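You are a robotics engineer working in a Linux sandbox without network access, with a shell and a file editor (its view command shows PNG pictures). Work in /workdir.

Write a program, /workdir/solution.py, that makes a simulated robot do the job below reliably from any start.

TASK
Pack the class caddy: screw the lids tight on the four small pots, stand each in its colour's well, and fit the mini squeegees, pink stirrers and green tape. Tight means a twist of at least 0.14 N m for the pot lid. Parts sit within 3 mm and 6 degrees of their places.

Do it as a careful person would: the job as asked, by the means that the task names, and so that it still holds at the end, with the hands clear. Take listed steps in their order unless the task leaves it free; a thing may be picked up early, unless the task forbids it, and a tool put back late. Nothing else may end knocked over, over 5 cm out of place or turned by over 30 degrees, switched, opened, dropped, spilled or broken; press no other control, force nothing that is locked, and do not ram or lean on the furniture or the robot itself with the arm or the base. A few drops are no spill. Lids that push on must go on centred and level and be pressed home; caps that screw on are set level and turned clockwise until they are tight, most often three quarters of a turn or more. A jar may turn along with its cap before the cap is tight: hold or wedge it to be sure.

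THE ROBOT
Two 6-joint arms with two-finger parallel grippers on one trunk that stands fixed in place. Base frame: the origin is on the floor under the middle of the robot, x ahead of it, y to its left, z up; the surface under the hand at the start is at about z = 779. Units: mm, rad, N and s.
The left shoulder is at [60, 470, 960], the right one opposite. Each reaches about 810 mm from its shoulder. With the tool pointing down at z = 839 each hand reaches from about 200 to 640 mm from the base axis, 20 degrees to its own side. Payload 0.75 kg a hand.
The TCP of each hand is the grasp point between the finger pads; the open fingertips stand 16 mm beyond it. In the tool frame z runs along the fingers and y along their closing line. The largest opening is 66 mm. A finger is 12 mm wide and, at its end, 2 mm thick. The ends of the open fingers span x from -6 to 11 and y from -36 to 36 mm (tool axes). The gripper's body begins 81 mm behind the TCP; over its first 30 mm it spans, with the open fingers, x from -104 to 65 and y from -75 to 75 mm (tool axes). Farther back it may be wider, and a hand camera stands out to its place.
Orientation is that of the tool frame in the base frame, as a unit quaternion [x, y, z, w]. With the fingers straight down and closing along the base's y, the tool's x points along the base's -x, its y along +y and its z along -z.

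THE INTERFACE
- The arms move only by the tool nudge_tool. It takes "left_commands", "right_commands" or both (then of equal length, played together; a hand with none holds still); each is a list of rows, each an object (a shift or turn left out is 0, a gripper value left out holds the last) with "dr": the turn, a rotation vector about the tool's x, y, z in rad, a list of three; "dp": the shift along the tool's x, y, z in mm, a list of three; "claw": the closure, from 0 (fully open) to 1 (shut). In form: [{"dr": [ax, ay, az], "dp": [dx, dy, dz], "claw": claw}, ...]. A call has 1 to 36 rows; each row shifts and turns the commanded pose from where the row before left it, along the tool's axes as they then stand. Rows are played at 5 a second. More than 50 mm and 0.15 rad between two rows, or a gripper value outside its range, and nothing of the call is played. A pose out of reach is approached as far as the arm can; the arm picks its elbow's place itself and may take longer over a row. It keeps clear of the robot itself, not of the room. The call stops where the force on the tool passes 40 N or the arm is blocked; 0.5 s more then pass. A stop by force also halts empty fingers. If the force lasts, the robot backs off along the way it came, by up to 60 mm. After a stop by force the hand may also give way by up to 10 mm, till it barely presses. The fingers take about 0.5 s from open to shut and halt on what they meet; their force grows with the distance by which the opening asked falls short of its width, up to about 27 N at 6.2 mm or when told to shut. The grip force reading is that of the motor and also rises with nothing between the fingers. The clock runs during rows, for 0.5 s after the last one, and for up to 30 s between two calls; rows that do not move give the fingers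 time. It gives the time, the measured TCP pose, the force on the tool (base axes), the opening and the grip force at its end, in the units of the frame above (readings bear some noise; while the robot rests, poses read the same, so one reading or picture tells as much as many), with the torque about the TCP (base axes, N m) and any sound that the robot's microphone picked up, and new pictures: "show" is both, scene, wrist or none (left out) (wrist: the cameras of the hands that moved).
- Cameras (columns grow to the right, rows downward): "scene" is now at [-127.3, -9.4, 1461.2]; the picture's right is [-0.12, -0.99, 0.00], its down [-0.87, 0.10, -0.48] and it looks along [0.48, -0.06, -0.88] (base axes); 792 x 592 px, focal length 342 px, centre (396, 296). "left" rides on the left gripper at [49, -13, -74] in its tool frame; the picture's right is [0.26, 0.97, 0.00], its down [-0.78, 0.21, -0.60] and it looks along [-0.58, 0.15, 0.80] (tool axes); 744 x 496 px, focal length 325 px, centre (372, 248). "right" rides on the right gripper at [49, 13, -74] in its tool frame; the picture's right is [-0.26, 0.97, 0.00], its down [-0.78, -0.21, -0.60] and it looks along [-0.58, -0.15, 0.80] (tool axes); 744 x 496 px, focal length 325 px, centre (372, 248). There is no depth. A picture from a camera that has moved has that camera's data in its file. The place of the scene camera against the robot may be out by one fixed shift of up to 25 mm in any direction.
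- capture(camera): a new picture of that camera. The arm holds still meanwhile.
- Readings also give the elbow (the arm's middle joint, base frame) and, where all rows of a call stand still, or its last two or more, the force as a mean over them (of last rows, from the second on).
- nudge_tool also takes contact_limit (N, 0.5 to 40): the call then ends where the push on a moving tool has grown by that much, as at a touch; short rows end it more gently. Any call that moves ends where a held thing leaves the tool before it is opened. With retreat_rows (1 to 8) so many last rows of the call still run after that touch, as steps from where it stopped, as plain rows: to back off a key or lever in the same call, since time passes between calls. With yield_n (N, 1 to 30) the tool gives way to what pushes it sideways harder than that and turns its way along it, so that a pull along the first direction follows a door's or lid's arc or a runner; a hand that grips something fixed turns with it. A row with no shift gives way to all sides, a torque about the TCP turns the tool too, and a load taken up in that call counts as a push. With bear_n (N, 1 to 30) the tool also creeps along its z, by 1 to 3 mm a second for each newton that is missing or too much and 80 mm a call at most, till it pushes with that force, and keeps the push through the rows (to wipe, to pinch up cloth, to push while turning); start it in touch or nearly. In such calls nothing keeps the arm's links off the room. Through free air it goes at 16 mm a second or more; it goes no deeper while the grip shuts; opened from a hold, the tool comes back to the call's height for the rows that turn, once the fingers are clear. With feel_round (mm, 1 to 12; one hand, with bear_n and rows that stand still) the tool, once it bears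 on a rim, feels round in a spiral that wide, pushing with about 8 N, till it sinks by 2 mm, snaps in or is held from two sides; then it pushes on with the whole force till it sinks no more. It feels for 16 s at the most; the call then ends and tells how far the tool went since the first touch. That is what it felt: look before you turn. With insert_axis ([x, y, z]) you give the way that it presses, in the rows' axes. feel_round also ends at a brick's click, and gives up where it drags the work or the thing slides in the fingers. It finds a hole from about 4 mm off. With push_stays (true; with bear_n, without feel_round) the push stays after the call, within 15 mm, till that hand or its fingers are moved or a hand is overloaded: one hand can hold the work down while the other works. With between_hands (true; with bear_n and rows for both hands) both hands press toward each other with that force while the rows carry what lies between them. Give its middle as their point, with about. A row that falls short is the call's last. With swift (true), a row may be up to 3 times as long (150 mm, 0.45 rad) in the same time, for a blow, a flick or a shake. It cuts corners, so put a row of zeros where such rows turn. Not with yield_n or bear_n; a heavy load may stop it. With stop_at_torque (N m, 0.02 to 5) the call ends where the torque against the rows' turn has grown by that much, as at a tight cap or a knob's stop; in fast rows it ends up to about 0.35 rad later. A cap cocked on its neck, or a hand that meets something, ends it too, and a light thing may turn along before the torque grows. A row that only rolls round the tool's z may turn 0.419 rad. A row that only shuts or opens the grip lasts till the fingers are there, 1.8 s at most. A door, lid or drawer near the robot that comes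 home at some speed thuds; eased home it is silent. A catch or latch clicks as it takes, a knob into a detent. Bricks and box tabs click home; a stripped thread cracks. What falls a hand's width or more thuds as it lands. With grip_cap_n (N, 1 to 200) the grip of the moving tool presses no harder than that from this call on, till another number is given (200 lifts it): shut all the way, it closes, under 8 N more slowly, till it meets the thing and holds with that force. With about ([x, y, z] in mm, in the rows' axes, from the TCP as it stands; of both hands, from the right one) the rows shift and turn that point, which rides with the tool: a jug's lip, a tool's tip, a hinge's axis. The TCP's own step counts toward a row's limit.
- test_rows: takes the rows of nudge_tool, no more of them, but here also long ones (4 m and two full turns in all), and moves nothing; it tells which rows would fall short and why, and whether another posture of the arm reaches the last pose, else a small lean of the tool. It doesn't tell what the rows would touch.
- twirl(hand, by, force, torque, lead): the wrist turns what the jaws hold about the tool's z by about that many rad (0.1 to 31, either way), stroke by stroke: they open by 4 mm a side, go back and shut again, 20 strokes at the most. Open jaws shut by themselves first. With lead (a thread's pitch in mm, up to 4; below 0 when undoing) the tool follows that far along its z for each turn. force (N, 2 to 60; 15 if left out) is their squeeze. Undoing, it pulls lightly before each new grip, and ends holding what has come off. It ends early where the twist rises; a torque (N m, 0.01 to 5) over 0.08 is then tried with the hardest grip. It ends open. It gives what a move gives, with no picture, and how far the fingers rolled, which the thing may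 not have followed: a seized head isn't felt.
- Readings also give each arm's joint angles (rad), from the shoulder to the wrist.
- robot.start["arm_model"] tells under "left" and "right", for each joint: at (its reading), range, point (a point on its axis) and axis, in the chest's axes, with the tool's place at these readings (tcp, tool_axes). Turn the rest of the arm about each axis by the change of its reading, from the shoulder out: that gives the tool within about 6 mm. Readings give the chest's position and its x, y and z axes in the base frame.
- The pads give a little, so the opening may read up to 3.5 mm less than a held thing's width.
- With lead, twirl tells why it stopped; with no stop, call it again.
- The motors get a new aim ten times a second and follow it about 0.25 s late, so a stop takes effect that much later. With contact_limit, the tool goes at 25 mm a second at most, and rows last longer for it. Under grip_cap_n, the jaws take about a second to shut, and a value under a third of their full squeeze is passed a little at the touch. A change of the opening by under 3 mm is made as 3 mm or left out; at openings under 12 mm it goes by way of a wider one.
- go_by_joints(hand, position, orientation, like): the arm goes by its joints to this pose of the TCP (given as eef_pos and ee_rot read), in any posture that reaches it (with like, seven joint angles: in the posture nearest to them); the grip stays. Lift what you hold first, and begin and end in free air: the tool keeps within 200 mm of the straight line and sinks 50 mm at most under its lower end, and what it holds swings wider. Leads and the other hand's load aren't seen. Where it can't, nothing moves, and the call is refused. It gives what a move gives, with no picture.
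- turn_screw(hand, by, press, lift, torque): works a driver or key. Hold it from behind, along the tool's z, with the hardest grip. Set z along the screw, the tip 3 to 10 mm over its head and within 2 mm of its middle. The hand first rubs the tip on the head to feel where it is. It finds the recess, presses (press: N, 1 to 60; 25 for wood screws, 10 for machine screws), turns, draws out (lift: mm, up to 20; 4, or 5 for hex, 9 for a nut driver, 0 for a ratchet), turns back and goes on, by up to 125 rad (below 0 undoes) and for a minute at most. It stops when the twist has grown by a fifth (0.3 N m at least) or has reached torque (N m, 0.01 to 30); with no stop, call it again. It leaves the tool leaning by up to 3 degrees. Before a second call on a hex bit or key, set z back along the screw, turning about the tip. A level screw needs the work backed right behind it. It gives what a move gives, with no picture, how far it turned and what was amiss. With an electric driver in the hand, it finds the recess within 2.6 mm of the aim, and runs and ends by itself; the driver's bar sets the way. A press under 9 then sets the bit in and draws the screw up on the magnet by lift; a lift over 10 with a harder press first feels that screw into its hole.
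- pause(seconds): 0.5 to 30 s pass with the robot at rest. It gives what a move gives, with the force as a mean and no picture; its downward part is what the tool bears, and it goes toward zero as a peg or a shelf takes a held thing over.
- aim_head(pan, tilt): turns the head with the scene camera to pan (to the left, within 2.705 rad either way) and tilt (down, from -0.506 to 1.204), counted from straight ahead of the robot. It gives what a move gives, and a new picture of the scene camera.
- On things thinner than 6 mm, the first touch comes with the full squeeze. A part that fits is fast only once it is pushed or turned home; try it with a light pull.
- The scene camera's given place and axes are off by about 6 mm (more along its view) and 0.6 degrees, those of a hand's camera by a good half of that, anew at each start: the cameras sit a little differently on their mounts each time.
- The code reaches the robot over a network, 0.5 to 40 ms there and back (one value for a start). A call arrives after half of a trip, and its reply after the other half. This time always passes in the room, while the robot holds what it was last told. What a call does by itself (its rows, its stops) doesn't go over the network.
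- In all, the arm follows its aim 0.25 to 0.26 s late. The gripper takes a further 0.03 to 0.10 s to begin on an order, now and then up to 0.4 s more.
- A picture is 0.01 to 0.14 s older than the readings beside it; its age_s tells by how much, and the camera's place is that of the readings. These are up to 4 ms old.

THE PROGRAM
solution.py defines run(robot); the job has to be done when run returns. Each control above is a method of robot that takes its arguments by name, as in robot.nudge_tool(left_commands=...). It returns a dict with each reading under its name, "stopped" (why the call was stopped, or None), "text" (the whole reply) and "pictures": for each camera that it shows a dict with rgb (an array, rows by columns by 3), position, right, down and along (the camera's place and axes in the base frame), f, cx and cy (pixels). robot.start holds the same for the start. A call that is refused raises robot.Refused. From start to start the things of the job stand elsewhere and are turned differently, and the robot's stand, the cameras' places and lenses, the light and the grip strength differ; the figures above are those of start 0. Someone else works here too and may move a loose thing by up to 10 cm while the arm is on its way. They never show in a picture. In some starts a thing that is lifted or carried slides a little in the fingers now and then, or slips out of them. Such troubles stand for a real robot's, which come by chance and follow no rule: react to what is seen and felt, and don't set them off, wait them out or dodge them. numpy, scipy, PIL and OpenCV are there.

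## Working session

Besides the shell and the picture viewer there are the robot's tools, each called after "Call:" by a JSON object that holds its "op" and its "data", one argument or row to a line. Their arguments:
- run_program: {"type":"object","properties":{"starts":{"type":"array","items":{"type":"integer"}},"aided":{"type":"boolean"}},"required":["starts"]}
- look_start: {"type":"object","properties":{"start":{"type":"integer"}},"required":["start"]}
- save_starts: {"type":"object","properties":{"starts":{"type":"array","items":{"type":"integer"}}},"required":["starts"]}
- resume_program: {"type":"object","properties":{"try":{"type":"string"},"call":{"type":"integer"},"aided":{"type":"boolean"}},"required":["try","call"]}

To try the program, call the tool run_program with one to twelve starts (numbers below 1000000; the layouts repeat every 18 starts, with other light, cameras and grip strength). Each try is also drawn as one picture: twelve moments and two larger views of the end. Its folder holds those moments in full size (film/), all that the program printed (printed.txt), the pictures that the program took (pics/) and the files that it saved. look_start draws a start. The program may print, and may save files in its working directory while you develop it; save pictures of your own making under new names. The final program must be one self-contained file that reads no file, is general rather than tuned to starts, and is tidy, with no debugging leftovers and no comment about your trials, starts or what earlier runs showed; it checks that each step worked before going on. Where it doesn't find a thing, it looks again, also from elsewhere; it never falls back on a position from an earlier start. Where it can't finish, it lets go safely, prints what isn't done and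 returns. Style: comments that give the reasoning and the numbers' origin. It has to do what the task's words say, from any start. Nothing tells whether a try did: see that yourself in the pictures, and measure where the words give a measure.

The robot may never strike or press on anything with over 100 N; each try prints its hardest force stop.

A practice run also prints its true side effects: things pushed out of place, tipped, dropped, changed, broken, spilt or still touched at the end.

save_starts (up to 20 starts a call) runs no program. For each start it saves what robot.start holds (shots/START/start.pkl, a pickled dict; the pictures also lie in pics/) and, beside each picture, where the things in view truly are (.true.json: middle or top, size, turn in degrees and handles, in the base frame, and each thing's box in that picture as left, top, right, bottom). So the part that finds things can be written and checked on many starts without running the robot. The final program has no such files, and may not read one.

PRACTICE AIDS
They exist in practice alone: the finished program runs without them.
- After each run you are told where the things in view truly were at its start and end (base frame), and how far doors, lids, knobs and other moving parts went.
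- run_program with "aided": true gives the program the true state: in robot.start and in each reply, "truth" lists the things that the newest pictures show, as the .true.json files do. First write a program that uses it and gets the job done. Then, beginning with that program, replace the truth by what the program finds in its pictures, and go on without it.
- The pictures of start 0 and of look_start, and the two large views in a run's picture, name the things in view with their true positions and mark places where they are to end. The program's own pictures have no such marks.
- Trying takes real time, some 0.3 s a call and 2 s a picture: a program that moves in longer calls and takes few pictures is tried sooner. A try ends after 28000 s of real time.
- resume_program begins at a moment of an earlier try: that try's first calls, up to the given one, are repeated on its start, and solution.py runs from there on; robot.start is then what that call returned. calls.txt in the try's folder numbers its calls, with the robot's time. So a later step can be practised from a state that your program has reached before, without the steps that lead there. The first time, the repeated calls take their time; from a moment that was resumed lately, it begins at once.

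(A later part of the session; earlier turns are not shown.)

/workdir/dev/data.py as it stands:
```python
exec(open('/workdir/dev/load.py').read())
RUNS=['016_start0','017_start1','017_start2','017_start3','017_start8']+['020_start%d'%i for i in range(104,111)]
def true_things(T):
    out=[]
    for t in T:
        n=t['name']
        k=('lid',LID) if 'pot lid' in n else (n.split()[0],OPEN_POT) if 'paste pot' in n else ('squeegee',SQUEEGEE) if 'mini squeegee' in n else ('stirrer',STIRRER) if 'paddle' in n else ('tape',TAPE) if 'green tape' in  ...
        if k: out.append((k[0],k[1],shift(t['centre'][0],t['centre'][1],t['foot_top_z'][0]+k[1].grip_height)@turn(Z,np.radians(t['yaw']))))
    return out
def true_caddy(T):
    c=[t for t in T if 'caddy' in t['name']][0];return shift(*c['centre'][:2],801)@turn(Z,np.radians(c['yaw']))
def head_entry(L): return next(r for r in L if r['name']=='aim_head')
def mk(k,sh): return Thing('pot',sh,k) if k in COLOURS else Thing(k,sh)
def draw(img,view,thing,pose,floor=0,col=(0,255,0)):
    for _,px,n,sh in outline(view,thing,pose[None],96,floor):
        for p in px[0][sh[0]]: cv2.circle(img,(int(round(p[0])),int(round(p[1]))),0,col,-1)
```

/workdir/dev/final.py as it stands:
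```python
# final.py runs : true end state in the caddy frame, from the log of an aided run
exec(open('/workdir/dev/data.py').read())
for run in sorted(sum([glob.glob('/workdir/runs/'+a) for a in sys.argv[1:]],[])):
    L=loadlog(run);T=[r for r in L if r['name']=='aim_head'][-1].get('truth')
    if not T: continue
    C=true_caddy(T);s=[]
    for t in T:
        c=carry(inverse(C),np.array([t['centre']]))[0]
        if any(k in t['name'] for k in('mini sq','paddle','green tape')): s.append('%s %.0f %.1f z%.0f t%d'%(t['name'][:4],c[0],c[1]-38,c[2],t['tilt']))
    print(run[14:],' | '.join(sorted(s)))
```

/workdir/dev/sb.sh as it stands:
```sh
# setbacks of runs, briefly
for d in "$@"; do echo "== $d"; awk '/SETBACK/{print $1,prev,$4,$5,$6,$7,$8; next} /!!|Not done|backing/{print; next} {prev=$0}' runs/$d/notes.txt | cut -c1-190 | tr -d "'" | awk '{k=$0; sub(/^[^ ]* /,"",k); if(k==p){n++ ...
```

Call:
{"op": "run_program", "data": {
  "starts": [47,42,39,40,41,45,46,49,51,52],
  "aided": true
}}

```text
start 47: the program ran to its end; ended at 1140 s after 821 calls; force stops 0; side effects: none; picture: runs/044_start47/film.png
truly, at the start (base frame, mm): class caddy middle [508.0, -56.0, 800.0], turned -89.0 degrees; red paste pot middle [387.0, 106.0, 797.0], turned -45.0 degrees; yellow paste pot middle [334.0, 179.0, 797.0], turned 8.0 degrees; white paste pot middle [574.0, 159.0, 797.0], turned -138.0 degrees; blue paste pot middle [500.0, 131.0, 797.0], turned -98.0 degrees; mini squeegee middle [475.0, -245.0, 810.0], turned -87.0 degrees; paddle stirrer middle [478.0, -302.0, 826.0], turned -87.0 degrees; mini squeegee middle [525.0, -242.0, 810.0], turned -87.0 degrees; paddle stirrer middle [528.0, -299.0, 826.0], turned -87.0 degrees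; green tape roll middle [407.0, -264.0, 786.0], turned 94.0 degrees; pot lid middle [435.0, 200.0, 785.0], turned 89.0 degrees; pot lid middle [403.0, 7.0, 785.0], turned 91.0 degrees; pot lid middle [388.0, -93.0, 785.0], turned -70.0 degrees; pot lid middle [448.0, -400.0, 785.0], turned -50.0 degrees; drying block middle [501.0, -267.0, 793.0], turned -87.0 degrees
truly, at the end (base frame, mm): class caddy middle [509.0, -55.0, 800.0], turned -88.0 degrees; red paste pot middle [479.0, 33.0, 804.0], turned 45.0 degrees; yellow paste pot middle [480.0, -26.0, 804.0], turned 92.0 degrees; white paste pot middle [482.0, -86.0, 804.0], turned 119.0 degrees; blue paste pot middle [484.0, -145.0, 804.0], turned -36.0 degrees; mini squeegee middle [544.0, 41.0, 812.0], turned -89.0 degrees; paddle stirrer middle [550.0, -157.0, 828.0], turned 91.0 degrees; mini squeegee middle [544.0, -9.0, 812.0], turned -88.0 degrees; paddle stirrer middle [551.0, -122.0, 829.0], turned -88.0 degrees; green tape roll middle [547.0, -70.0, 808.0], turned -42.0 degrees; pot lid middle [479.0, 33.0, 819.0], turned -82.0 degrees; pot lid middle [480.0, -26.0, 819.0], turned -170.0 degrees; pot lid middle [482.0, -86.0, 819.0], turned 134.0 degrees; pot lid middle [484.0, -145.0, 819.0], turned -133.0 degrees; drying block middle [501.0, -268.0, 793.0], turned -87.0 degrees
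setbacks 5 not done 0

start 42: the program ran to its end; ended at 1077 s after 717 calls; force stops 0; side effects: none; picture: runs/044_start42/film.png
truly, at the start (base frame, mm): class caddy middle [543.0, 43.0, 800.0], turned -86.0 degrees; red paste pot middle [343.0, 225.0, 797.0], turned -37.0 degrees; yellow paste pot middle [585.0, 254.0, 797.0], turned 177.0 degrees; white paste pot middle [408.0, 135.0, 797.0], turned -52.0 degrees; blue paste pot middle [432.0, 244.0, 797.0], turned 72.0 degrees; mini squeegee middle [480.0, -143.0, 810.0], turned -79.0 degrees; paddle stirrer middle [492.0, -199.0, 826.0], turned -79.0 degrees; mini squeegee middle [529.0, -134.0, 810.0], turned -79.0 degrees; paddle stirrer middle [541.0, -189.0, 826.0], turned -79.0 degrees; green tape roll middle [414.0, -107.0, 786.0], turned 89.0 degrees; pot lid middle [339.0, -87.0, 785.0], turned 31.0 degrees; pot lid middle [412.0, 60.0, 785.0], turned -100.0 degrees; pot lid middle [415.0, -40.0, 785.0], turned -108.0 degrees; pot lid middle [396.0, -222.0, 785.0], turned 76.0 degrees; drying block middle [510.0, -162.0, 793.0], turned -79.0 degrees
truly, at the end (base frame, mm): class caddy middle [543.0, 43.0, 800.0], turned -86.0 degrees; red paste pot middle [510.0, 131.0, 804.0], turned 87.0 degrees; yellow paste pot middle [514.0, 71.0, 804.0], turned -108.0 degrees; white paste pot middle [518.0, 11.0, 804.0], turned -113.0 degrees; blue paste pot middle [521.0, -48.0, 804.0], turned -21.0 degrees; mini squeegee middle [575.0, 140.0, 812.0], turned -85.0 degrees; paddle stirrer middle [588.0, -22.0, 829.0], turned -86.0 degrees; mini squeegee middle [577.0, 90.0, 812.0], turned -86.0 degrees; paddle stirrer middle [588.0, -57.0, 828.0], turned -90.0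 degrees; green tape roll middle [582.0, 30.0, 808.0], turned 64.0 degrees; pot lid middle [514.0, 71.0, 819.0], turned -48.0 degrees; pot lid middle [510.0, 131.0, 819.0], turned 158.0 degrees; pot lid middle [518.0, 11.0, 819.0], turned 13.0 degrees; pot lid middle [521.0, -48.0, 819.0], turned 150.0 degrees; drying block middle [511.0, -161.0, 793.0], turned -80.0 degrees
setbacks 4 not done 0

start 39: the program ran to its end; ended at 905 s after 635 calls; force stops 1, the hardest at 41 N; side effects: none; picture: runs/044_start39/film.png
truly, at the start (base frame, mm): class caddy middle [516.0, -109.0, 800.0], turned -92.0 degrees; red paste pot middle [375.0, 94.0, 797.0], turned 67.0 degrees; yellow paste pot middle [576.0, 150.0, 797.0], turned -179.0 degrees; white paste pot middle [456.0, 140.0, 797.0], turned -111.0 degrees; blue paste pot middle [574.0, 75.0, 797.0], turned -58.0 degrees; mini squeegee middle [490.0, -292.0, 810.0], turned -83.0 degrees; paddle stirrer middle [497.0, -349.0, 826.0], turned -83.0 degrees; mini squeegee middle [540.0, -286.0, 810.0], turned -83.0 degrees; paddle stirrer middle [547.0, -343.0, 826.0], turned -83.0 degrees; green tape roll middle [387.0, -446.0, 786.0], turned -124.0 degrees; pot lid middle [371.0, -26.0, 785.0], turned 10.0 degrees; pot lid middle [383.0, -99.0, 785.0], turned 10.0 degrees; pot lid middle [372.0, -173.0, 785.0], turned -22.0 degrees; pot lid middle [369.0, -287.0, 785.0], turned -110.0 degrees; drying block middle [518.0, -313.0, 793.0], turned -83.0 degrees
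truly, at the end (base frame, mm): class caddy middle [517.0, -110.0, 800.0], turned -92.0 degrees; red paste pot middle [491.0, -19.0, 804.0], turned 158.0 degrees; yellow paste pot middle [490.0, -80.0, 804.0], turned -170.0 degrees; white paste pot middle [488.0, -140.0, 804.0], turned 97.0 degrees; blue paste pot middle [487.0, -199.0, 804.0], turned -83.0 degrees; mini squeegee middle [557.0, -16.0, 812.0], turned -91.0 degrees; paddle stirrer middle [553.0, -179.0, 828.0], turned -92.0 degrees; mini squeegee middle [557.0, -66.0, 812.0], turned -92.0 degrees; paddle stirrer middle [552.0, -214.0, 828.0], turned -92.0 degrees; green tape roll middle [554.0, -126.0, 808.0], turned 116.0 degrees; pot lid middle [491.0, -19.0, 819.0], turned -118.0 degrees; pot lid middle [490.0, -80.0, 819.0], turned -74.0 degrees; pot lid middle [488.0, -140.0, 819.0], turned 136.0 degrees; pot lid middle [487.0, -199.0, 819.0], turned -12.0 degrees; drying block middle [516.0, -314.0, 793.0], turned -84.0 degrees
setbacks 2 not done 0

start 40: the program ran to its end; ended at 1013 s after 690 calls; force stops 0; side effects: none; picture: runs/044_start40/film.png
truly, at the start (base frame, mm): class caddy middle [533.0, -71.0, 800.0], turned -100.0 degrees; red paste pot middle [384.0, -208.0, 797.0], turned 99.0 degrees; yellow paste pot middle [564.0, 140.0, 797.0], turned 117.0 degrees; white paste pot middle [394.0, 189.0, 797.0], turned 161.0 degrees; blue paste pot middle [388.0, 106.0, 797.0], turned -32.0 degrees; mini squeegee middle [490.0, -262.0, 810.0], turned -94.0 degrees; paddle stirrer middle [487.0, -319.0, 826.0], turned -94.0 degrees; mini squeegee middle [540.0, -266.0, 810.0], turned -94.0 degrees; paddle stirrer middle [537.0, -322.0, 826.0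], turned -94.0 degrees; green tape roll middle [416.0, -302.0, 786.0], turned -116.0 degrees; pot lid middle [392.0, 11.0, 785.0], turned -66.0 degrees; pot lid middle [337.0, -108.0, 785.0], turned -168.0 degrees; pot lid middle [406.0, -105.0, 785.0], turned 79.0 degrees; pot lid middle [402.0, -439.0, 785.0], turned 20.0 degrees; drying block middle [514.0, -288.0, 793.0], turned -94.0 degrees
truly, at the end (base frame, mm): class caddy middle [533.0, -71.0, 800.0], turned -100.0 degrees; red paste pot middle [521.0, 23.0, 804.0], turned -28.0 degrees; yellow paste pot middle [511.0, -37.0, 804.0], turned -157.0 degrees; white paste pot middle [501.0, -95.0, 804.0], turned -163.0 degrees; blue paste pot middle [491.0, -155.0, 804.0], turned 87.0 degrees; mini squeegee middle [586.0, 17.0, 812.0], turned -99.0 degrees; paddle stirrer middle [553.0, -179.0, 828.0], turned 80.0 degrees; mini squeegee middle [577.0, -33.0, 812.0], turned -100.0 degrees; paddle stirrer middle [559.0, -144.0, 828.0], turned -98.0 degrees; green tape roll middle [569.0, -92.0, 808.0], turned 112.0 degrees; pot lid middle [511.0, -37.0, 819.0], turned 158.0 degrees; pot lid middle [521.0, 23.0, 819.0], turned 161.0 degrees; pot lid middle [501.0, -95.0, 819.0], turned -86.0 degrees; pot lid middle [491.0, -155.0, 819.0], turned -85.0 degrees; drying block middle [514.0, -288.0, 793.0], turned -93.0 degrees
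setbacks 2 not done 0

start 41: the program ran to its end; ended at 996 s after 681 calls; force stops 0; side effects: none; picture: runs/044_start41/film.png
truly, at the start (base frame, mm): class caddy middle [426.0, 33.0, 800.0], turned -86.0 degrees; red paste pot middle [250.0, 214.0, 797.0], turned 46.0 degrees; yellow paste pot middle [443.0, 212.0, 797.0], turned -74.0 degrees; white paste pot middle [444.0, 290.0, 797.0], turned -117.0 degrees; blue paste pot middle [362.0, 224.0, 797.0], turned -128.0 degrees; mini squeegee middle [409.0, -151.0, 810.0], turned -86.0 degrees; paddle stirrer middle [413.0, -208.0, 826.0], turned -86.0 degrees; mini squeegee middle [459.0, -148.0, 810.0], turned -86.0 degrees; paddle stirrer middle [463.0, -205.0, 826.0], turned -86.0 degrees; green tape roll middle [313.0, -201.0, 786.0], turned 175.0 degrees; pot lid middle [275.0, 127.0, 785.0], turned -1.0 degrees; pot lid middle [247.0, 50.0, 785.0], turned 98.0 degrees; pot lid middle [305.0, -28.0, 785.0], turned -135.0 degrees; pot lid middle [266.0, -123.0, 785.0], turned -77.0 degrees; drying block middle [436.0, -174.0, 793.0], turned -86.0 degrees
truly, at the end (base frame, mm): class caddy middle [426.0, 34.0, 800.0], turned -86.0 degrees; red paste pot middle [392.0, 121.0, 804.0], turned 108.0 degrees; yellow paste pot middle [396.0, 61.0, 804.0], turned 74.0 degrees; white paste pot middle [400.0, 2.0, 804.0], turned -6.0 degrees; blue paste pot middle [405.0, -58.0, 804.0], turned 14.0 degrees; mini squeegee middle [458.0, 131.0, 812.0], turned -86.0 degrees; paddle stirrer middle [471.0, -66.0, 828.0], turned 94.0 degrees; mini squeegee middle [460.0, 81.0, 812.0], turned -86.0 degrees; paddle stirrer middle [468.0, -31.0, 828.0], turned -86.0 degrees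; green tape roll middle [465.0, 21.0, 808.0], turned 0.0 degrees; pot lid middle [396.0, 61.0, 819.0], turned -154.0 degrees; pot lid middle [392.0, 121.0, 819.0], turned -158.0 degrees; pot lid middle [400.0, 2.0, 819.0], turned 147.0 degrees; pot lid middle [405.0, -58.0, 819.0], turned 161.0 degrees; drying block middle [437.0, -174.0, 793.0], turned -87.0 degrees; screen transfer middle [703.0, -450.0, 789.0], its own corners [[556.0, -222.0, 789.0], [556.0, -679.0, 789.0], [850.0, -679.0, 789.0], [850.0, -222.0, 789.0]], 99% lying open
setbacks 3 not done 0

start 45: the program ran to its end; ended at 1122 s after 806 calls; force stops 0; side effects: none; picture: runs/044_start45/film.png
truly, at the start (base frame, mm): class caddy middle [548.0, 31.0, 800.0], turned -91.0 degrees; red paste pot middle [403.0, 175.0, 797.0], turned 177.0 degrees; yellow paste pot middle [503.0, 228.0, 797.0], turned 4.0 degrees; white paste pot middle [418.0, 253.0, 797.0], turned -50.0 degrees; blue paste pot middle [601.0, 219.0, 797.0], turned 52.0 degrees; mini squeegee middle [550.0, -148.0, 810.0], turned -100.0 degrees; paddle stirrer middle [540.0, -204.0, 826.0], turned -100.0 degrees; mini squeegee middle [599.0, -156.0, 810.0], turned -100.0 degrees; paddle stirrer middle [589.0, -212.0, 826.0], turned -100.0 degrees; green tape roll middle [493.0, -371.0, 786.0], turned -127.0 degrees; pot lid middle [413.0, 87.0, 785.0], turned -106.0 degrees; pot lid middle [432.0, -14.0, 785.0], turned -166.0 degrees; pot lid middle [568.0, -365.0, 785.0], turned -169.0 degrees; pot lid middle [440.0, -159.0, 785.0], turned -104.0 degrees; drying block middle [570.0, -175.0, 793.0], turned -100.0 degrees
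truly, at the end (base frame, mm): class caddy middle [548.0, 30.0, 800.0], turned -91.0 degrees; red paste pot middle [521.0, 120.0, 804.0], turned -61.0 degrees; yellow paste pot middle [520.0, 60.0, 804.0], turned -139.0 degrees; white paste pot middle [520.0, 1.0, 804.0], turned 41.0 degrees; blue paste pot middle [519.0, -59.0, 804.0], turned -170.0 degrees; mini squeegee middle [587.0, 126.0, 812.0], turned -91.0 degrees; paddle stirrer middle [585.0, -38.0, 828.0], turned -91.0 degrees; mini squeegee middle [585.0, 75.0, 812.0], turned -91.0 degrees; paddle stirrer middle [584.0, -72.0, 829.0], turned -90.0 degrees; green tape roll middle [586.0, 14.0, 808.0], turned -39.0 degrees; pot lid middle [521.0, 120.0, 819.0], turned 55.0 degrees; pot lid middle [520.0, 60.0, 819.0], turned 174.0 degrees; pot lid middle [519.0, -59.0, 819.0], turned -71.0 degrees; pot lid middle [520.0, 1.0, 819.0], turned 128.0 degrees; drying block middle [570.0, -176.0, 793.0], turned -100.0 degrees
setbacks 4 not done 0

start 46: the program ran to its end; ended at 933 s after 620 calls; force stops 0; side effects: none; picture: runs/044_start46/film.png
truly, at the start (base frame, mm): class caddy middle [530.0, 41.0, 800.0], turned -89.0 degrees; red paste pot middle [581.0, 291.0, 797.0], turned -41.0 degrees; yellow paste pot middle [428.0, 220.0, 797.0], turned 174.0 degrees; white paste pot middle [362.0, 304.0, 797.0], turned 106.0 degrees; blue paste pot middle [355.0, 211.0, 797.0], turned 72.0 degrees; mini squeegee middle [512.0, -176.0, 810.0], turned -103.0 degrees; paddle stirrer middle [500.0, -231.0, 826.0], turned -103.0 degrees; mini squeegee middle [561.0, -187.0, 810.0], turned -103.0 degrees; paddle stirrer middle [548.0, -242.0, 826.0], turned -103.0 degrees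; green tape roll middle [410.0, 117.0, 786.0], turned 145.0 degrees; pot lid middle [337.0, 76.0, 785.0], turned -77.0 degrees; pot lid middle [494.0, 288.0, 785.0], turned 105.0 degrees; pot lid middle [393.0, -21.0, 785.0], turned 25.0 degrees; pot lid middle [381.0, -188.0, 785.0], turned -39.0 degrees; drying block middle [531.0, -205.0, 793.0], turned -103.0 degrees
truly, at the end (base frame, mm): class caddy middle [536.0, 92.0, 800.0], turned -89.0 degrees; red paste pot middle [507.0, 181.0, 804.0], turned 74.0 degrees; yellow paste pot middle [508.0, 122.0, 804.0], turned -8.0 degrees; white paste pot middle [509.0, 62.0, 804.0], turned -140.0 degrees; blue paste pot middle [510.0, 1.0, 804.0], turned -64.0 degrees; mini squeegee middle [574.0, 186.0, 812.0], turned -89.0 degrees; paddle stirrer middle [576.0, -11.0, 829.0], turned -89.0 degrees; mini squeegee middle [574.0, 137.0, 812.0], turned -89.0 degrees; paddle stirrer middle [575.0, 25.0, 828.0], turned -89.0 degrees; green tape roll middle [575.0, 77.0, 808.0], turned 11.0 degrees; pot lid middle [507.0, 181.0, 819.0], turned 115.0 degrees; pot lid middle [508.0, 122.0, 819.0], turned 30.0 degrees; pot lid middle [509.0, 62.0, 819.0], turned -174.0 degrees; pot lid middle [510.0, 1.0, 819.0], turned -33.0 degrees; drying block middle [531.0, -202.0, 793.0], turned -104.0 degrees
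setbacks 0 not done 0

start 49: the program ran to its end; ended at 930 s after 606 calls; force stops 0; side effects: none; picture: runs/044_start49/film.png
truly, at the start (base frame, mm): class caddy middle [483.0, -39.0, 800.0], turned -92.0 degrees; red paste pot middle [312.0, 125.0, 797.0], turned -12.0 degrees; yellow paste pot middle [465.0, 185.0, 797.0], turned -96.0 degrees; white paste pot middle [385.0, 154.0, 797.0], turned -158.0 degrees; blue paste pot middle [345.0, 33.0, 797.0], turned 48.0 degrees; mini squeegee middle [447.0, -223.0, 810.0], turned -104.0 degrees; paddle stirrer middle [434.0, -278.0, 826.0], turned -104.0 degrees; mini squeegee middle [496.0, -235.0, 810.0], turned -104.0 degrees; paddle stirrer middle [482.0, -290.0, 826.0], turned -104.0 degrees; green tape roll middle [466.0, -411.0, 786.0], turned -62.0 degrees; pot lid middle [532.0, 172.0, 785.0], turned -4.0 degrees; pot lid middle [348.0, -339.0, 785.0], turned 24.0 degrees; pot lid middle [327.0, -90.0, 785.0], turned -39.0 degrees; pot lid middle [331.0, -265.0, 785.0], turned -96.0 degrees; drying block middle [466.0, -252.0, 793.0], turned -104.0 degrees; backing sheet middle [722.0, 10.0, 779.0], its own corners [[572.0, 240.0, 779.0], [572.0, -220.0, 779.0], [872.0, -220.0, 779.0], [872.0, 240.0, 779.0]], 100% lying open
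truly, at the end (base frame, mm): class caddy middle [483.0, -39.0, 800.0], turned -92.0 degrees; red paste pot middle [458.0, 52.0, 804.0], turned 65.0 degrees; yellow paste pot middle [456.0, -8.0, 804.0], turned 2.0 degrees; white paste pot middle [455.0, -68.0, 804.0], turned -171.0 degrees; blue paste pot middle [453.0, -127.0, 804.0], turned -91.0 degrees; mini squeegee middle [523.0, 56.0, 812.0], turned -91.0 degrees; paddle stirrer middle [519.0, -142.0, 828.0], turned 88.0 degrees; mini squeegee middle [522.0, 6.0, 812.0], turned -92.0 degrees; paddle stirrer middle [520.0, -107.0, 828.0], turned 88.0 degrees; green tape roll middle [520.0, -55.0, 808.0], turned -154.0 degrees; pot lid middle [458.0, 52.0, 819.0], turned 78.0 degrees; pot lid middle [453.0, -127.0, 819.0], turned -108.0 degrees; pot lid middle [456.0, -8.0, 819.0], turned 133.0 degrees; pot lid middle [455.0, -68.0, 819.0], turned -165.0 degrees; drying block middle [466.0, -252.0, 793.0], turned -103.0 degrees
setbacks 0 not done 0

start 51: the program ran to its end; ended at 1360 s after 952 calls; force stops 0; side effects: kit tape is still touched; picture: runs/044_start51/film.png
truly, at the start (base frame, mm): class caddy middle [526.0, -11.0, 800.0], turned -91.0 degrees; red paste pot middle [454.0, 163.0, 797.0], turned -20.0 degrees; yellow paste pot middle [474.0, 242.0, 797.0], turned 145.0 degrees; white paste pot middle [365.0, 197.0, 797.0], turned -124.0 degrees; blue paste pot middle [580.0, 168.0, 797.0], turned -72.0 degrees; mini squeegee middle [470.0, -199.0, 810.0], turned -94.0 degrees; paddle stirrer middle [466.0, -256.0, 826.0], turned -94.0 degrees; mini squeegee middle [520.0, -203.0, 810.0], turned -94.0 degrees; paddle stirrer middle [516.0, -260.0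, 826.0], turned -94.0 degrees; green tape roll middle [379.0, -246.0, 786.0], turned 89.0 degrees; pot lid middle [354.0, 8.0, 785.0], turned 11.0 degrees; pot lid middle [380.0, -169.0, 785.0], turned 17.0 degrees; pot lid middle [362.0, -84.0, 785.0], turned -102.0 degrees; pot lid middle [427.0, -336.0, 785.0], turned -143.0 degrees; drying block middle [493.0, -225.0, 793.0], turned -94.0 degrees
truly, at the end (base frame, mm): class caddy middle [533.0, -5.0, 800.0], turned -89.0 degrees; red paste pot middle [504.0, 84.0, 804.0], turned 107.0 degrees; yellow paste pot middle [505.0, 24.0, 804.0], turned -139.0 degrees; white paste pot middle [504.0, -36.0, 804.0], turned 78.0 degrees; blue paste pot middle [505.0, -95.0, 804.0], turned -18.0 degrees; mini squeegee middle [567.0, 90.0, 812.0], turned -89.0 degrees; paddle stirrer middle [572.0, -108.0, 828.0], turned -89.0 degrees; mini squeegee middle [571.0, 40.0, 812.0], turned -89.0 degrees; paddle stirrer middle [571.0, -73.0, 828.0], turned -89.0 degrees; green tape roll middle [367.0, -409.0, 1201.0], turned -14.0 degrees; pot lid middle [504.0, 84.0, 819.0], turned -68.0 degrees; pot lid middle [505.0, -95.0, 819.0], turned 175.0 degrees; pot lid middle [505.0, 24.0, 819.0], turned 145.0 degrees; pot lid middle [504.0, -36.0, 819.0], turned -74.0 degrees
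setbacks 25 not done 2

start 52: the program ran to its end; ended at 982 s after 702 calls; force stops 0; side effects: none; picture: runs/044_start52/film.png
truly, at the start (base frame, mm): class caddy middle [476.0, 79.0, 800.0], turned -83.0 degrees; red paste pot middle [370.0, 267.0, 797.0], turned -97.0 degrees; yellow paste pot middle [482.0, 340.0, 797.0], turned 164.0 degrees; white paste pot middle [301.0, 188.0, 797.0], turned -140.0 degrees; blue paste pot middle [498.0, 262.0, 797.0], turned -72.0 degrees; mini squeegee middle [422.0, -102.0, 810.0], turned -86.0 degrees; paddle stirrer middle [425.0, -159.0, 826.0], turned -86.0 degrees; mini squeegee middle [472.0, -98.0, 810.0], turned -86.0 degrees; paddle stirrer middle [475.0, -155.0, 826.0], turned -86.0 degrees; green tape roll middle [458.0, -229.0, 786.0], turned 61.0 degrees; pot lid middle [345.0, 340.0, 785.0], turned 126.0 degrees; pot lid middle [303.0, 43.0, 785.0], turned -97.0 degrees; pot lid middle [350.0, -88.0, 785.0], turned -67.0 degrees; pot lid middle [332.0, -169.0, 785.0], turned 175.0 degrees; drying block middle [448.0, -124.0, 793.0], turned -86.0 degrees
truly, at the end (base frame, mm): class caddy middle [445.0, 76.0, 800.0], turned -83.0 degrees; red paste pot middle [406.0, 162.0, 804.0], turned 41.0 degrees; yellow paste pot middle [413.0, 102.0, 804.0], turned -173.0 degrees; white paste pot middle [421.0, 43.0, 804.0], turned -41.0 degrees; blue paste pot middle [429.0, -17.0, 804.0], turned -9.0 degrees; mini squeegee middle [470.0, 174.0, 812.0], turned -83.0 degrees; paddle stirrer middle [496.0, -21.0, 828.0], turned -83.0 degrees; mini squeegee middle [477.0, 125.0, 812.0], turned -83.0 degrees; paddle stirrer middle [491.0, 14.0, 828.0], turned -82.0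 degrees; green tape roll middle [484.0, 66.0, 808.0], turned 98.0 degrees; pot lid middle [413.0, 102.0, 819.0], turned -128.0 degrees; pot lid middle [406.0, 162.0, 819.0], turned -173.0 degrees; pot lid middle [421.0, 43.0, 819.0], turned 97.0 degrees; pot lid middle [429.0, -17.0, 819.0], turned 26.0 degrees; drying block middle [449.0, -122.0, 793.0], turned -86.0 degrees
setbacks 1 not done 0
```

```bash
cd /workdir; python3 dev/final.py '044_*'; sh dev/sb.sh 044_start51 044_start39 044_start47 044_start42 044_start45 044_start41 044_start40 044_start52 | cut -c1-210
```

```text
044_start39 gree 15 -0.5 z7 t0 | mini -45 0.4 z11 t2 | mini -95 -1.3 z11 t0 | padd 103 0.6 z27 t0 | padd 68 0.4 z27 t0
044_start40 gree 14 1.1 z7 t0 | mini -45 -1.3 z11 t0 | mini -96 -1.1 z11 t0 | padd 103 0.5 z27 t0 | padd 67 0.3 z27 t0
044_start41 gree 16 -0.0 z7 t0 | mini -45 -0.8 z11 t0 | mini -95 0.7 z11 t0 | padd 103 -0.1 z27 t0 | padd 68 -0.6 z27 t0
044_start42 gree 16 -0.0 z7 t0 | mini -45 -0.8 z11 t2 | mini -95 0.7 z11 t0 | padd 103 -0.1 z27 t0 | padd 68 2.4 z28 t3
044_start45 gree 15 0.3 z7 t0 | mini -46 -1.8 z11 t3 | mini -97 -0.7 z11 t0 | padd 101 -0.2 z28 t1 | padd 67 0.2 z27 t0
044_start46 gree 16 0.7 z7 t0 | mini -44 0.8 z11 t0 | mini -93 1.6 z11 t0 | padd 104 0.2 z28 t1 | padd 68 -0.2 z27 t0
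044_start47 gree 16 -0.5 z7 t0 | mini -45 -1.4 z11 t3 | mini -95 0.3 z11 t0 | padd 103 -0.6 z27 t0 | padd 68 1.6 z28 t3
044_start49 gree 15 -0.5 z7 t0 | mini -46 -0.6 z11 t0 | mini -96 -1.3 z11 t3 | padd 102 1.6 z27 t0 | padd 67 1.4 z27 t0
044_start51 gree 399 -209.0 z261 t62 | mini -44 0.8 z11 t0 | mini -94 -2.3 z11 t8 | padd 104 -0.8 z27 t0 | padd 69 -1.2 z27 t0
044_start52 gree 15 -0.5 z7 t0 | mini -45 -0.3 z11 t0 | mini -94 -1.2 z11 t2 | padd 102 0.8 z27 t0 | padd 67 0.1 z27 t0
== 044_start51
[661 fit a tape at +15 mm: no grip takes the tape to its place [run, set_aside, __init__, best_route] 
      (x3)
[812 fit a tape at +15 mm: no grip takes the tape to its place [__init__, fetch, bring, __init__, best_route]
      (x2)
[826 inspect the caddy: no grip takes the tape to its place [hold_nothing_but, set_aside, __init__, best_route] 
      (x5)
[861 fit a tape at +15 mm: no grip takes the tape to its place [__init__, fetch, bring, __init__, best_route]
      (x5)
[896 inspect the caddy: no grip takes the tape to its place [hold_nothing_but, set_aside, __init__, best_route] 
      (x5)
[929 clear the hands: no grip takes the tape to its place [hold_nothing_but, set_aside, __init__, best_route] 
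      (x5)
Not done: fit a tape at +15 mm
Not done: inspect the caddy
== 044_start39
   !! call 155 stopped in row 4 (left hand): the force on the tool passed its limit at 41 N (the readings are from after the stop); the commanded pose is now the mea
[155 shut the yellow pot for packing: stopped in row 4 (left hand): the force on the tool passed its limit at 41 N (the readings are from after the stop); the commanded pose is now the measu
[370 shut the blue pot for packing: the left arm has no free way [tighten, park, travel]  
== 044_start47
[526 fit a squeegee at -95 mm: the squeegee does not sit right [run]    
[543 fit a squeegee at -95 mm: the fingers met something on their way to the squeegee [__init__, take_in_place, seize]  
[569 fit a squeegee at -95 mm: the squeegee does not sit right [run]    
      (x2)
[765 inspect the caddy: not everything sits right []    
== 044_start42
[533 fit a squeegee at -45 mm: the squeegee does not sit right [run]    
      (x2)
[619 fit a stirrer at +68 mm: the stirrer does not sit right [run]    
      (x2)
== 044_start45
[614 fit a stirrer at +68 mm: the stirrer does not sit right [run]    
[719 inspect the caddy: not everything sits right []    
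[743 fit a squeegee at -45 mm: the squeegee does not sit right [run]    
[774 inspect the caddy: not everything sits right []    
== 044_start41
[542 fit a stirrer at +103 mm: the stirrer does not sit right [run]    
[614 inspect the caddy: not everything sits right []    
      (x2)
== 044_start40
[206 shut the white pot for packing: the lid is not where it was seen [set_lid, bring, pick, seize, sight]
[574 fit a squeegee at -45 mm: the squeegee does not sit right [run]    
== 044_start52
[530 fit a squeegee at -95 mm: the squeegee does not sit right [run]    
```

```bash
cd /workdir; sed -n '/fit a tape/,$p' runs/044_start51/notes.txt | cut -c1-260 | head -40
```

```text
[592 881] fit a tape at +15 mm
[661 940]   [-0.08  0.58 -1.92] [-3.85  0.57  0.13] [ 0.05  0.38 -2.65] [-2.76  1.44  0.62] [-2.57  0.54  0.49] [-2.76 -2.11  0.22] [-1.33  2.56 -1.14] [-3.35 -0.13 -0.  ] [ 0.14  1.56 -3.5 ] home [ -0.4    0.74 -14.46] home [ -0.23   2.25 -16.3 ] [ 0.21  0.27
fit a tape at +15 mm: no grip takes the tape to its place
[661 940] SETBACK ['run', 'set_aside', '__init__', 'best_route']
[666 950] fit a tape at +15 mm
[728 1006]   [-2.5   0.48  0.08] [ 0.07  0.92 -6.78] home [ -0.06   0.78 -16.5 ] home [ -0.2    1.88 -15.26] [-1.49 -1.35  0.03] [-0.53  1.78 -1.24] [-0.3   0.27 -6.45] home [ -0.81   2.34 -14.31] home [ -0.88   2.52 -13.59] [-1.53 -2.26 -0.  ] [-2.58  2.   -0
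fit a tape at +15 mm: no grip takes the tape to its place
[728 1006] SETBACK ['run', 'set_aside', '__init__', 'best_route']
[733 1016] fit a tape at +15 mm
[804 1078]   [ 0.71 -0.38 -4.15] home [  1.08   1.22 -15.2 ] home [  0.63   2.4  -14.88] [ 0.53  0.44 -4.13] home [  0.39   2.19 -13.91] home [  0.31   2.95 -13.44] [ 0.38 -0.07 -3.1 ] home [  0.55   1.39 -12.29] home [  0.16   2.37 -11.99] [ 1.44  3.37 -0.18]
fit a tape at +15 mm: no grip takes the tape to its place
[804 1078] SETBACK ['run', 'set_aside', '__init__', 'best_route']
[809 1088] fit a tape at +15 mm
fit a tape at +15 mm: no grip takes the tape to its place
[812 1099] SETBACK ['__init__', 'fetch', 'bring', '__init__', 'best_route']
[817 1108] fit a tape at +15 mm
fit a tape at +15 mm: no grip takes the tape to its place
[819 1110] SETBACK ['__init__', 'fetch', 'bring', '__init__', 'best_route']
[824 1119] inspect the caddy
inspect the caddy: no grip takes the tape to its place
[826 1121] SETBACK ['hold_nothing_but', 'set_aside', '__init__', 'best_route']
[831 1130] inspect the caddy
inspect the caddy: no grip takes the tape to its place
[833 1132] SETBACK ['hold_nothing_but', 'set_aside', '__init__', 'best_route']
[838 1142] inspect the caddy
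inspect the caddy: no grip takes the tape to its place
[840 1144] SETBACK ['hold_nothing_but', 'set_aside', '__init__', 'best_route']
[845 1153] inspect the caddy
inspect the caddy: no grip takes the tape to its place
[847 1155] SETBACK ['hold_nothing_but', 'set_aside', '__init__', 'best_route']
[852 1165] inspect the caddy
inspect the caddy: no grip takes the tape to its place
[854 1167] SETBACK ['hold_nothing_but', 'set_aside', '__init__', 'best_route']
[859 1176] fit a tape at +15 mm
fit a tape at +15 mm: no grip takes the tape to its place
[861 1178] SETBACK ['__init__', 'fetch', 'bring', '__init__', 'best_route']
[866 1187] fit a tape at +15 mm
fit a tape at +15 mm: no grip takes the tape to its place
[868 1189] SETBACK ['__init__', 'fetch', 'bring', '__init__', 'best_route']
[873 1199] fit a tape at +15 mm
```

```bash
cd /workdir && ls dev/src && wc -l dev/src/*.py && cat dev/src/k_hands.py
```

```text
a_head.py
b_kin.py
c_arm.py
d_shapes.py
e_view.py
f_sight.py
g_world.py
h_calib.py
i_close.py
i_survey.py
j_plan.py
k_hands.py
l_pack.py
m_lids.py
n_job.py
   110 dev/src/a_head.py
   102 dev/src/b_kin.py
   111 dev/src/c_arm.py
   100 dev/src/d_shapes.py
   193 dev/src/e_view.py
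    82 dev/src/f_sight.py
   293 dev/src/g_world.py
    84 dev/src/h_calib.py
   108 dev/src/i_close.py
   174 dev/src/i_survey.py
   166 dev/src/j_plan.py
   148 dev/src/k_hands.py
   216 dev/src/l_pack.py
   246 dev/src/m_lids.py
    90 dev/src/n_job.py
  2223 total


# ---------------------------------------------------------------------------------------------
# Handling things
# ---------------------------------------------------------------------------------------------

SPREAD_HELD = [0.4, 0.7, 2.5, 0.1, 0.012, 0.012]  # the pads leave a thing three ways to slide


class Hands:
    def __init__(self, world):
        self.world = world

    def check_hold(self, arm):
        if not arm.holds(arm.load.shape):
            raise Setback(f"the {arm.load.name} is not in the {arm.side} hand")

    def sight_load(self, view, arm, floor=0.0):
        """Measure how the thing sits in the fingers, since it may have slid."""
        thing, seen = arm.load, arm.load.clearest()
        self.check_hold(arm)
        guess = arm.pose @ thing.grasp
        # A long thing's sides fit at any lean, and only its foot tells, so several leans are tried.
        fit = max((fit_thing(view, seen, guess, SPREAD_HELD, guess @ turn(X, lean), floor)
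                   for lean in (0, -0.08, 0.08, -0.16, 0.16)), key=lambda each: each.count)
        if fit.support < 0.75:
            slides = turn(Y, np.pi / 2) @ grid((-12, 12), (-12, 12), 2) @ turn(Y, -np.pi / 2)
            tries = guess @ combine(slides, turn(X, np.linspace(-0.6, 0.6, 25)))
            slid = best_fit(view, seen, tries, SPREAD_HELD, floor)
            fit = slid if slid and slid.support > (0.75 if fit.support > GOOD_FIT else GOOD_FIT) else fit
        if fit.support > GOOD_FIT:
            if seen is not thing:  # the rest of it is now known well enough to find its edges
                fit = fit_thing(view, thing, fit.pose, SPREAD_HELD, floor=floor, spans=(3, 2, 2))
            thing.grasp = inverse(arm.pose) @ fit.pose
        view.hide(thing.shape.points, arm.pose @ thing.grasp)

    def seize(self, arm, thing, tool):
        """Grip a thing. False if it stands otherwise than the plan has it."""
        world, planned = self.world, thing.pose
        world.park(world.other(arm))
        arm.grip(opening_for(thing))
        world.travel(arm, arm.solve(tool @ shift(z=-LOOK_BACK)))
        view = hand_view(arm)
        if thing.seat is not None:
            sight_caddy(view, world, thing.seat)
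        sight(world, view, thing)
        change = step_between(planned, thing.pose)
        if length(change[:3]) > 8 or length(change[3:]) > 0.15:
            return False
        tool = thing.pose @ inverse(planned) @ tool
        tool = clear_of(tool, max(TABLE, thing.shape.foot(thing.pose)) - 0.01)
        if np.ptp(carry(thing.pose, thing.shape.points)[:, Z]) < 5:  # so flat that the tips must touch down
            tool = shift(z=-TIP_GAP - 1) @ tool
        if not reached(arm.solve(comings_and_goings(tool))).all():
            return False
        arm.slide(tool @ shift(z=-18))
        arm.settle(tool, 1.5)
        if step_between(arm.pose, tool)[Z] > 3.5:
            raise Setback(f"the fingers met something on their way to the {thing.name}")
        arm.grip(thing.shape.width - 5 if thing is world.tape else 0)  # the tape's card core may give
        if not arm.holds(thing.shape):
            raise Setback(f"the {arm.side} hand missed the {thing.name}")
        grasp = inverse(arm.pose) @ thing.pose  # which the pads have then squared up
        thing.grasp = shift(grasp[X, 3], 0, grasp[Z, 3]) @ turn(Y, lean_of(grasp)) @ UPRIGHT
        arm.load, thing.slot, thing.seat = thing, None, None
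        thing.false_leads, thing.tumbled = [], False
        return True

    def pick(self, arm, thing, tool):
        if self.seize(arm, thing, tool):
            arm.slide(shift(z=LIFT if self.world.in_holder(thing, thing.pose) else 15) @ arm.pose)
            self.check_hold(arm)

    def let_go(self, arm):
        thing = arm.load
        arm.relax()
        thing.pose = arm.pose @ thing.grasp
        arm.grip(thing.shape.width + RELEASE)
        arm.load = thing.grasp = None
        arm.slide(arm.pose @ shift(z=-LOOK_BACK))

    def put_down(self, arm, pose):
        thing, world = arm.load, self.world
        world.travel(arm, arm.solve(shift(z=20) @ pose @ inverse(thing.grasp)))
        self.sight_load(hand_view(arm), arm)
        tool = clear_of(pose @ inverse(thing.grasp), TABLE)
        arm.slide(shift(z=5) @ tool)
        arm.settle(shift(z=-1) @ tool, (4, 4, 2))
        self.let_go(arm)
        thing.pose = shift(*(origin(thing.pose) - origin(pose))[:2]) @ pose

    def set_aside(self, arm):
        """Put what a hand holds down, at a free place from which it can get to the table's middle."""
        thing = arm.load
        places, tolls = free_places(self.world, thing)
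        tolls += apart(places, shift(*WORK_AREA[:3])) / 30
        self.put_down(arm, Leg(self.world, thing, places[np.argmin(tolls)], TABLE, any_grip, rest=True).pose)

    def hold_nothing_but(self, thing):
        for arm in self.world.arms:
            if arm.load not in (None, thing):
                self.set_aside(arm)

    def back_off(self, arm):
        """After a setback, get a hand clear of what it was working on."""
        arm.play([{}])  # for a fresh reading of the fingers
        thing = arm.load
        if thing is not None and arm.holds(thing.shape):
            with suppress(Setback):  # a hand that is far out in free air has no room to, and no need
                arm.slide(shift(z=LIFT) @ arm.pose)
        # What is still in a slot would jam there and drag the holder along, so it is let go.
        if thing is not None and (not arm.holds(thing.shape) or self.world.in_holder(thing, arm.pose @ thing.grasp)):
            thing.lose(arm.pose)
            arm.load = None
        if arm.load is None and not is_parked(arm):
            arm.relax()
            arm.grip(arm.width + RELEASE)
            with suppress(Setback):
                arm.slide(arm.pose @ shift(z=-LOOK_BACK))
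        arm.agree_on_aim()

    def easiest(self, things, goal, level, preference):
        """Of things that are alike, the one that is easiest to take to the goal."""
        costs, trouble = {}, Setback(f"no {things[0].name} is in sight")
        for thing in things:
            if thing.grasp is not None:
                return thing
            if thing.pose is not None:
                try:
                    costs[thing] = Leg(self.world, thing, goal, level, preference).cost
                except Setback as setback:  # hemmed in for now
                    trouble = setback
        if not costs:
            raise trouble
        return min(costs, key=costs.get)

    def bring(self, thing, goal, level, preference):
        """Get a thing into a hand that can take it to the goal. Gives the last leg of its way."""
        self.hold_nothing_but(thing)
        for _ in range(12):
            leg = Leg(self.world, thing, goal, level, preference)
            if thing.grasp is None:
                self.pick(leg.arm, thing, leg.pick)
            elif leg.is_last:
                return leg
            else:
                self.put_down(leg.arm, leg.pose)
        raise Setback(f"the {thing.name} would not sit right in a hand")
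```

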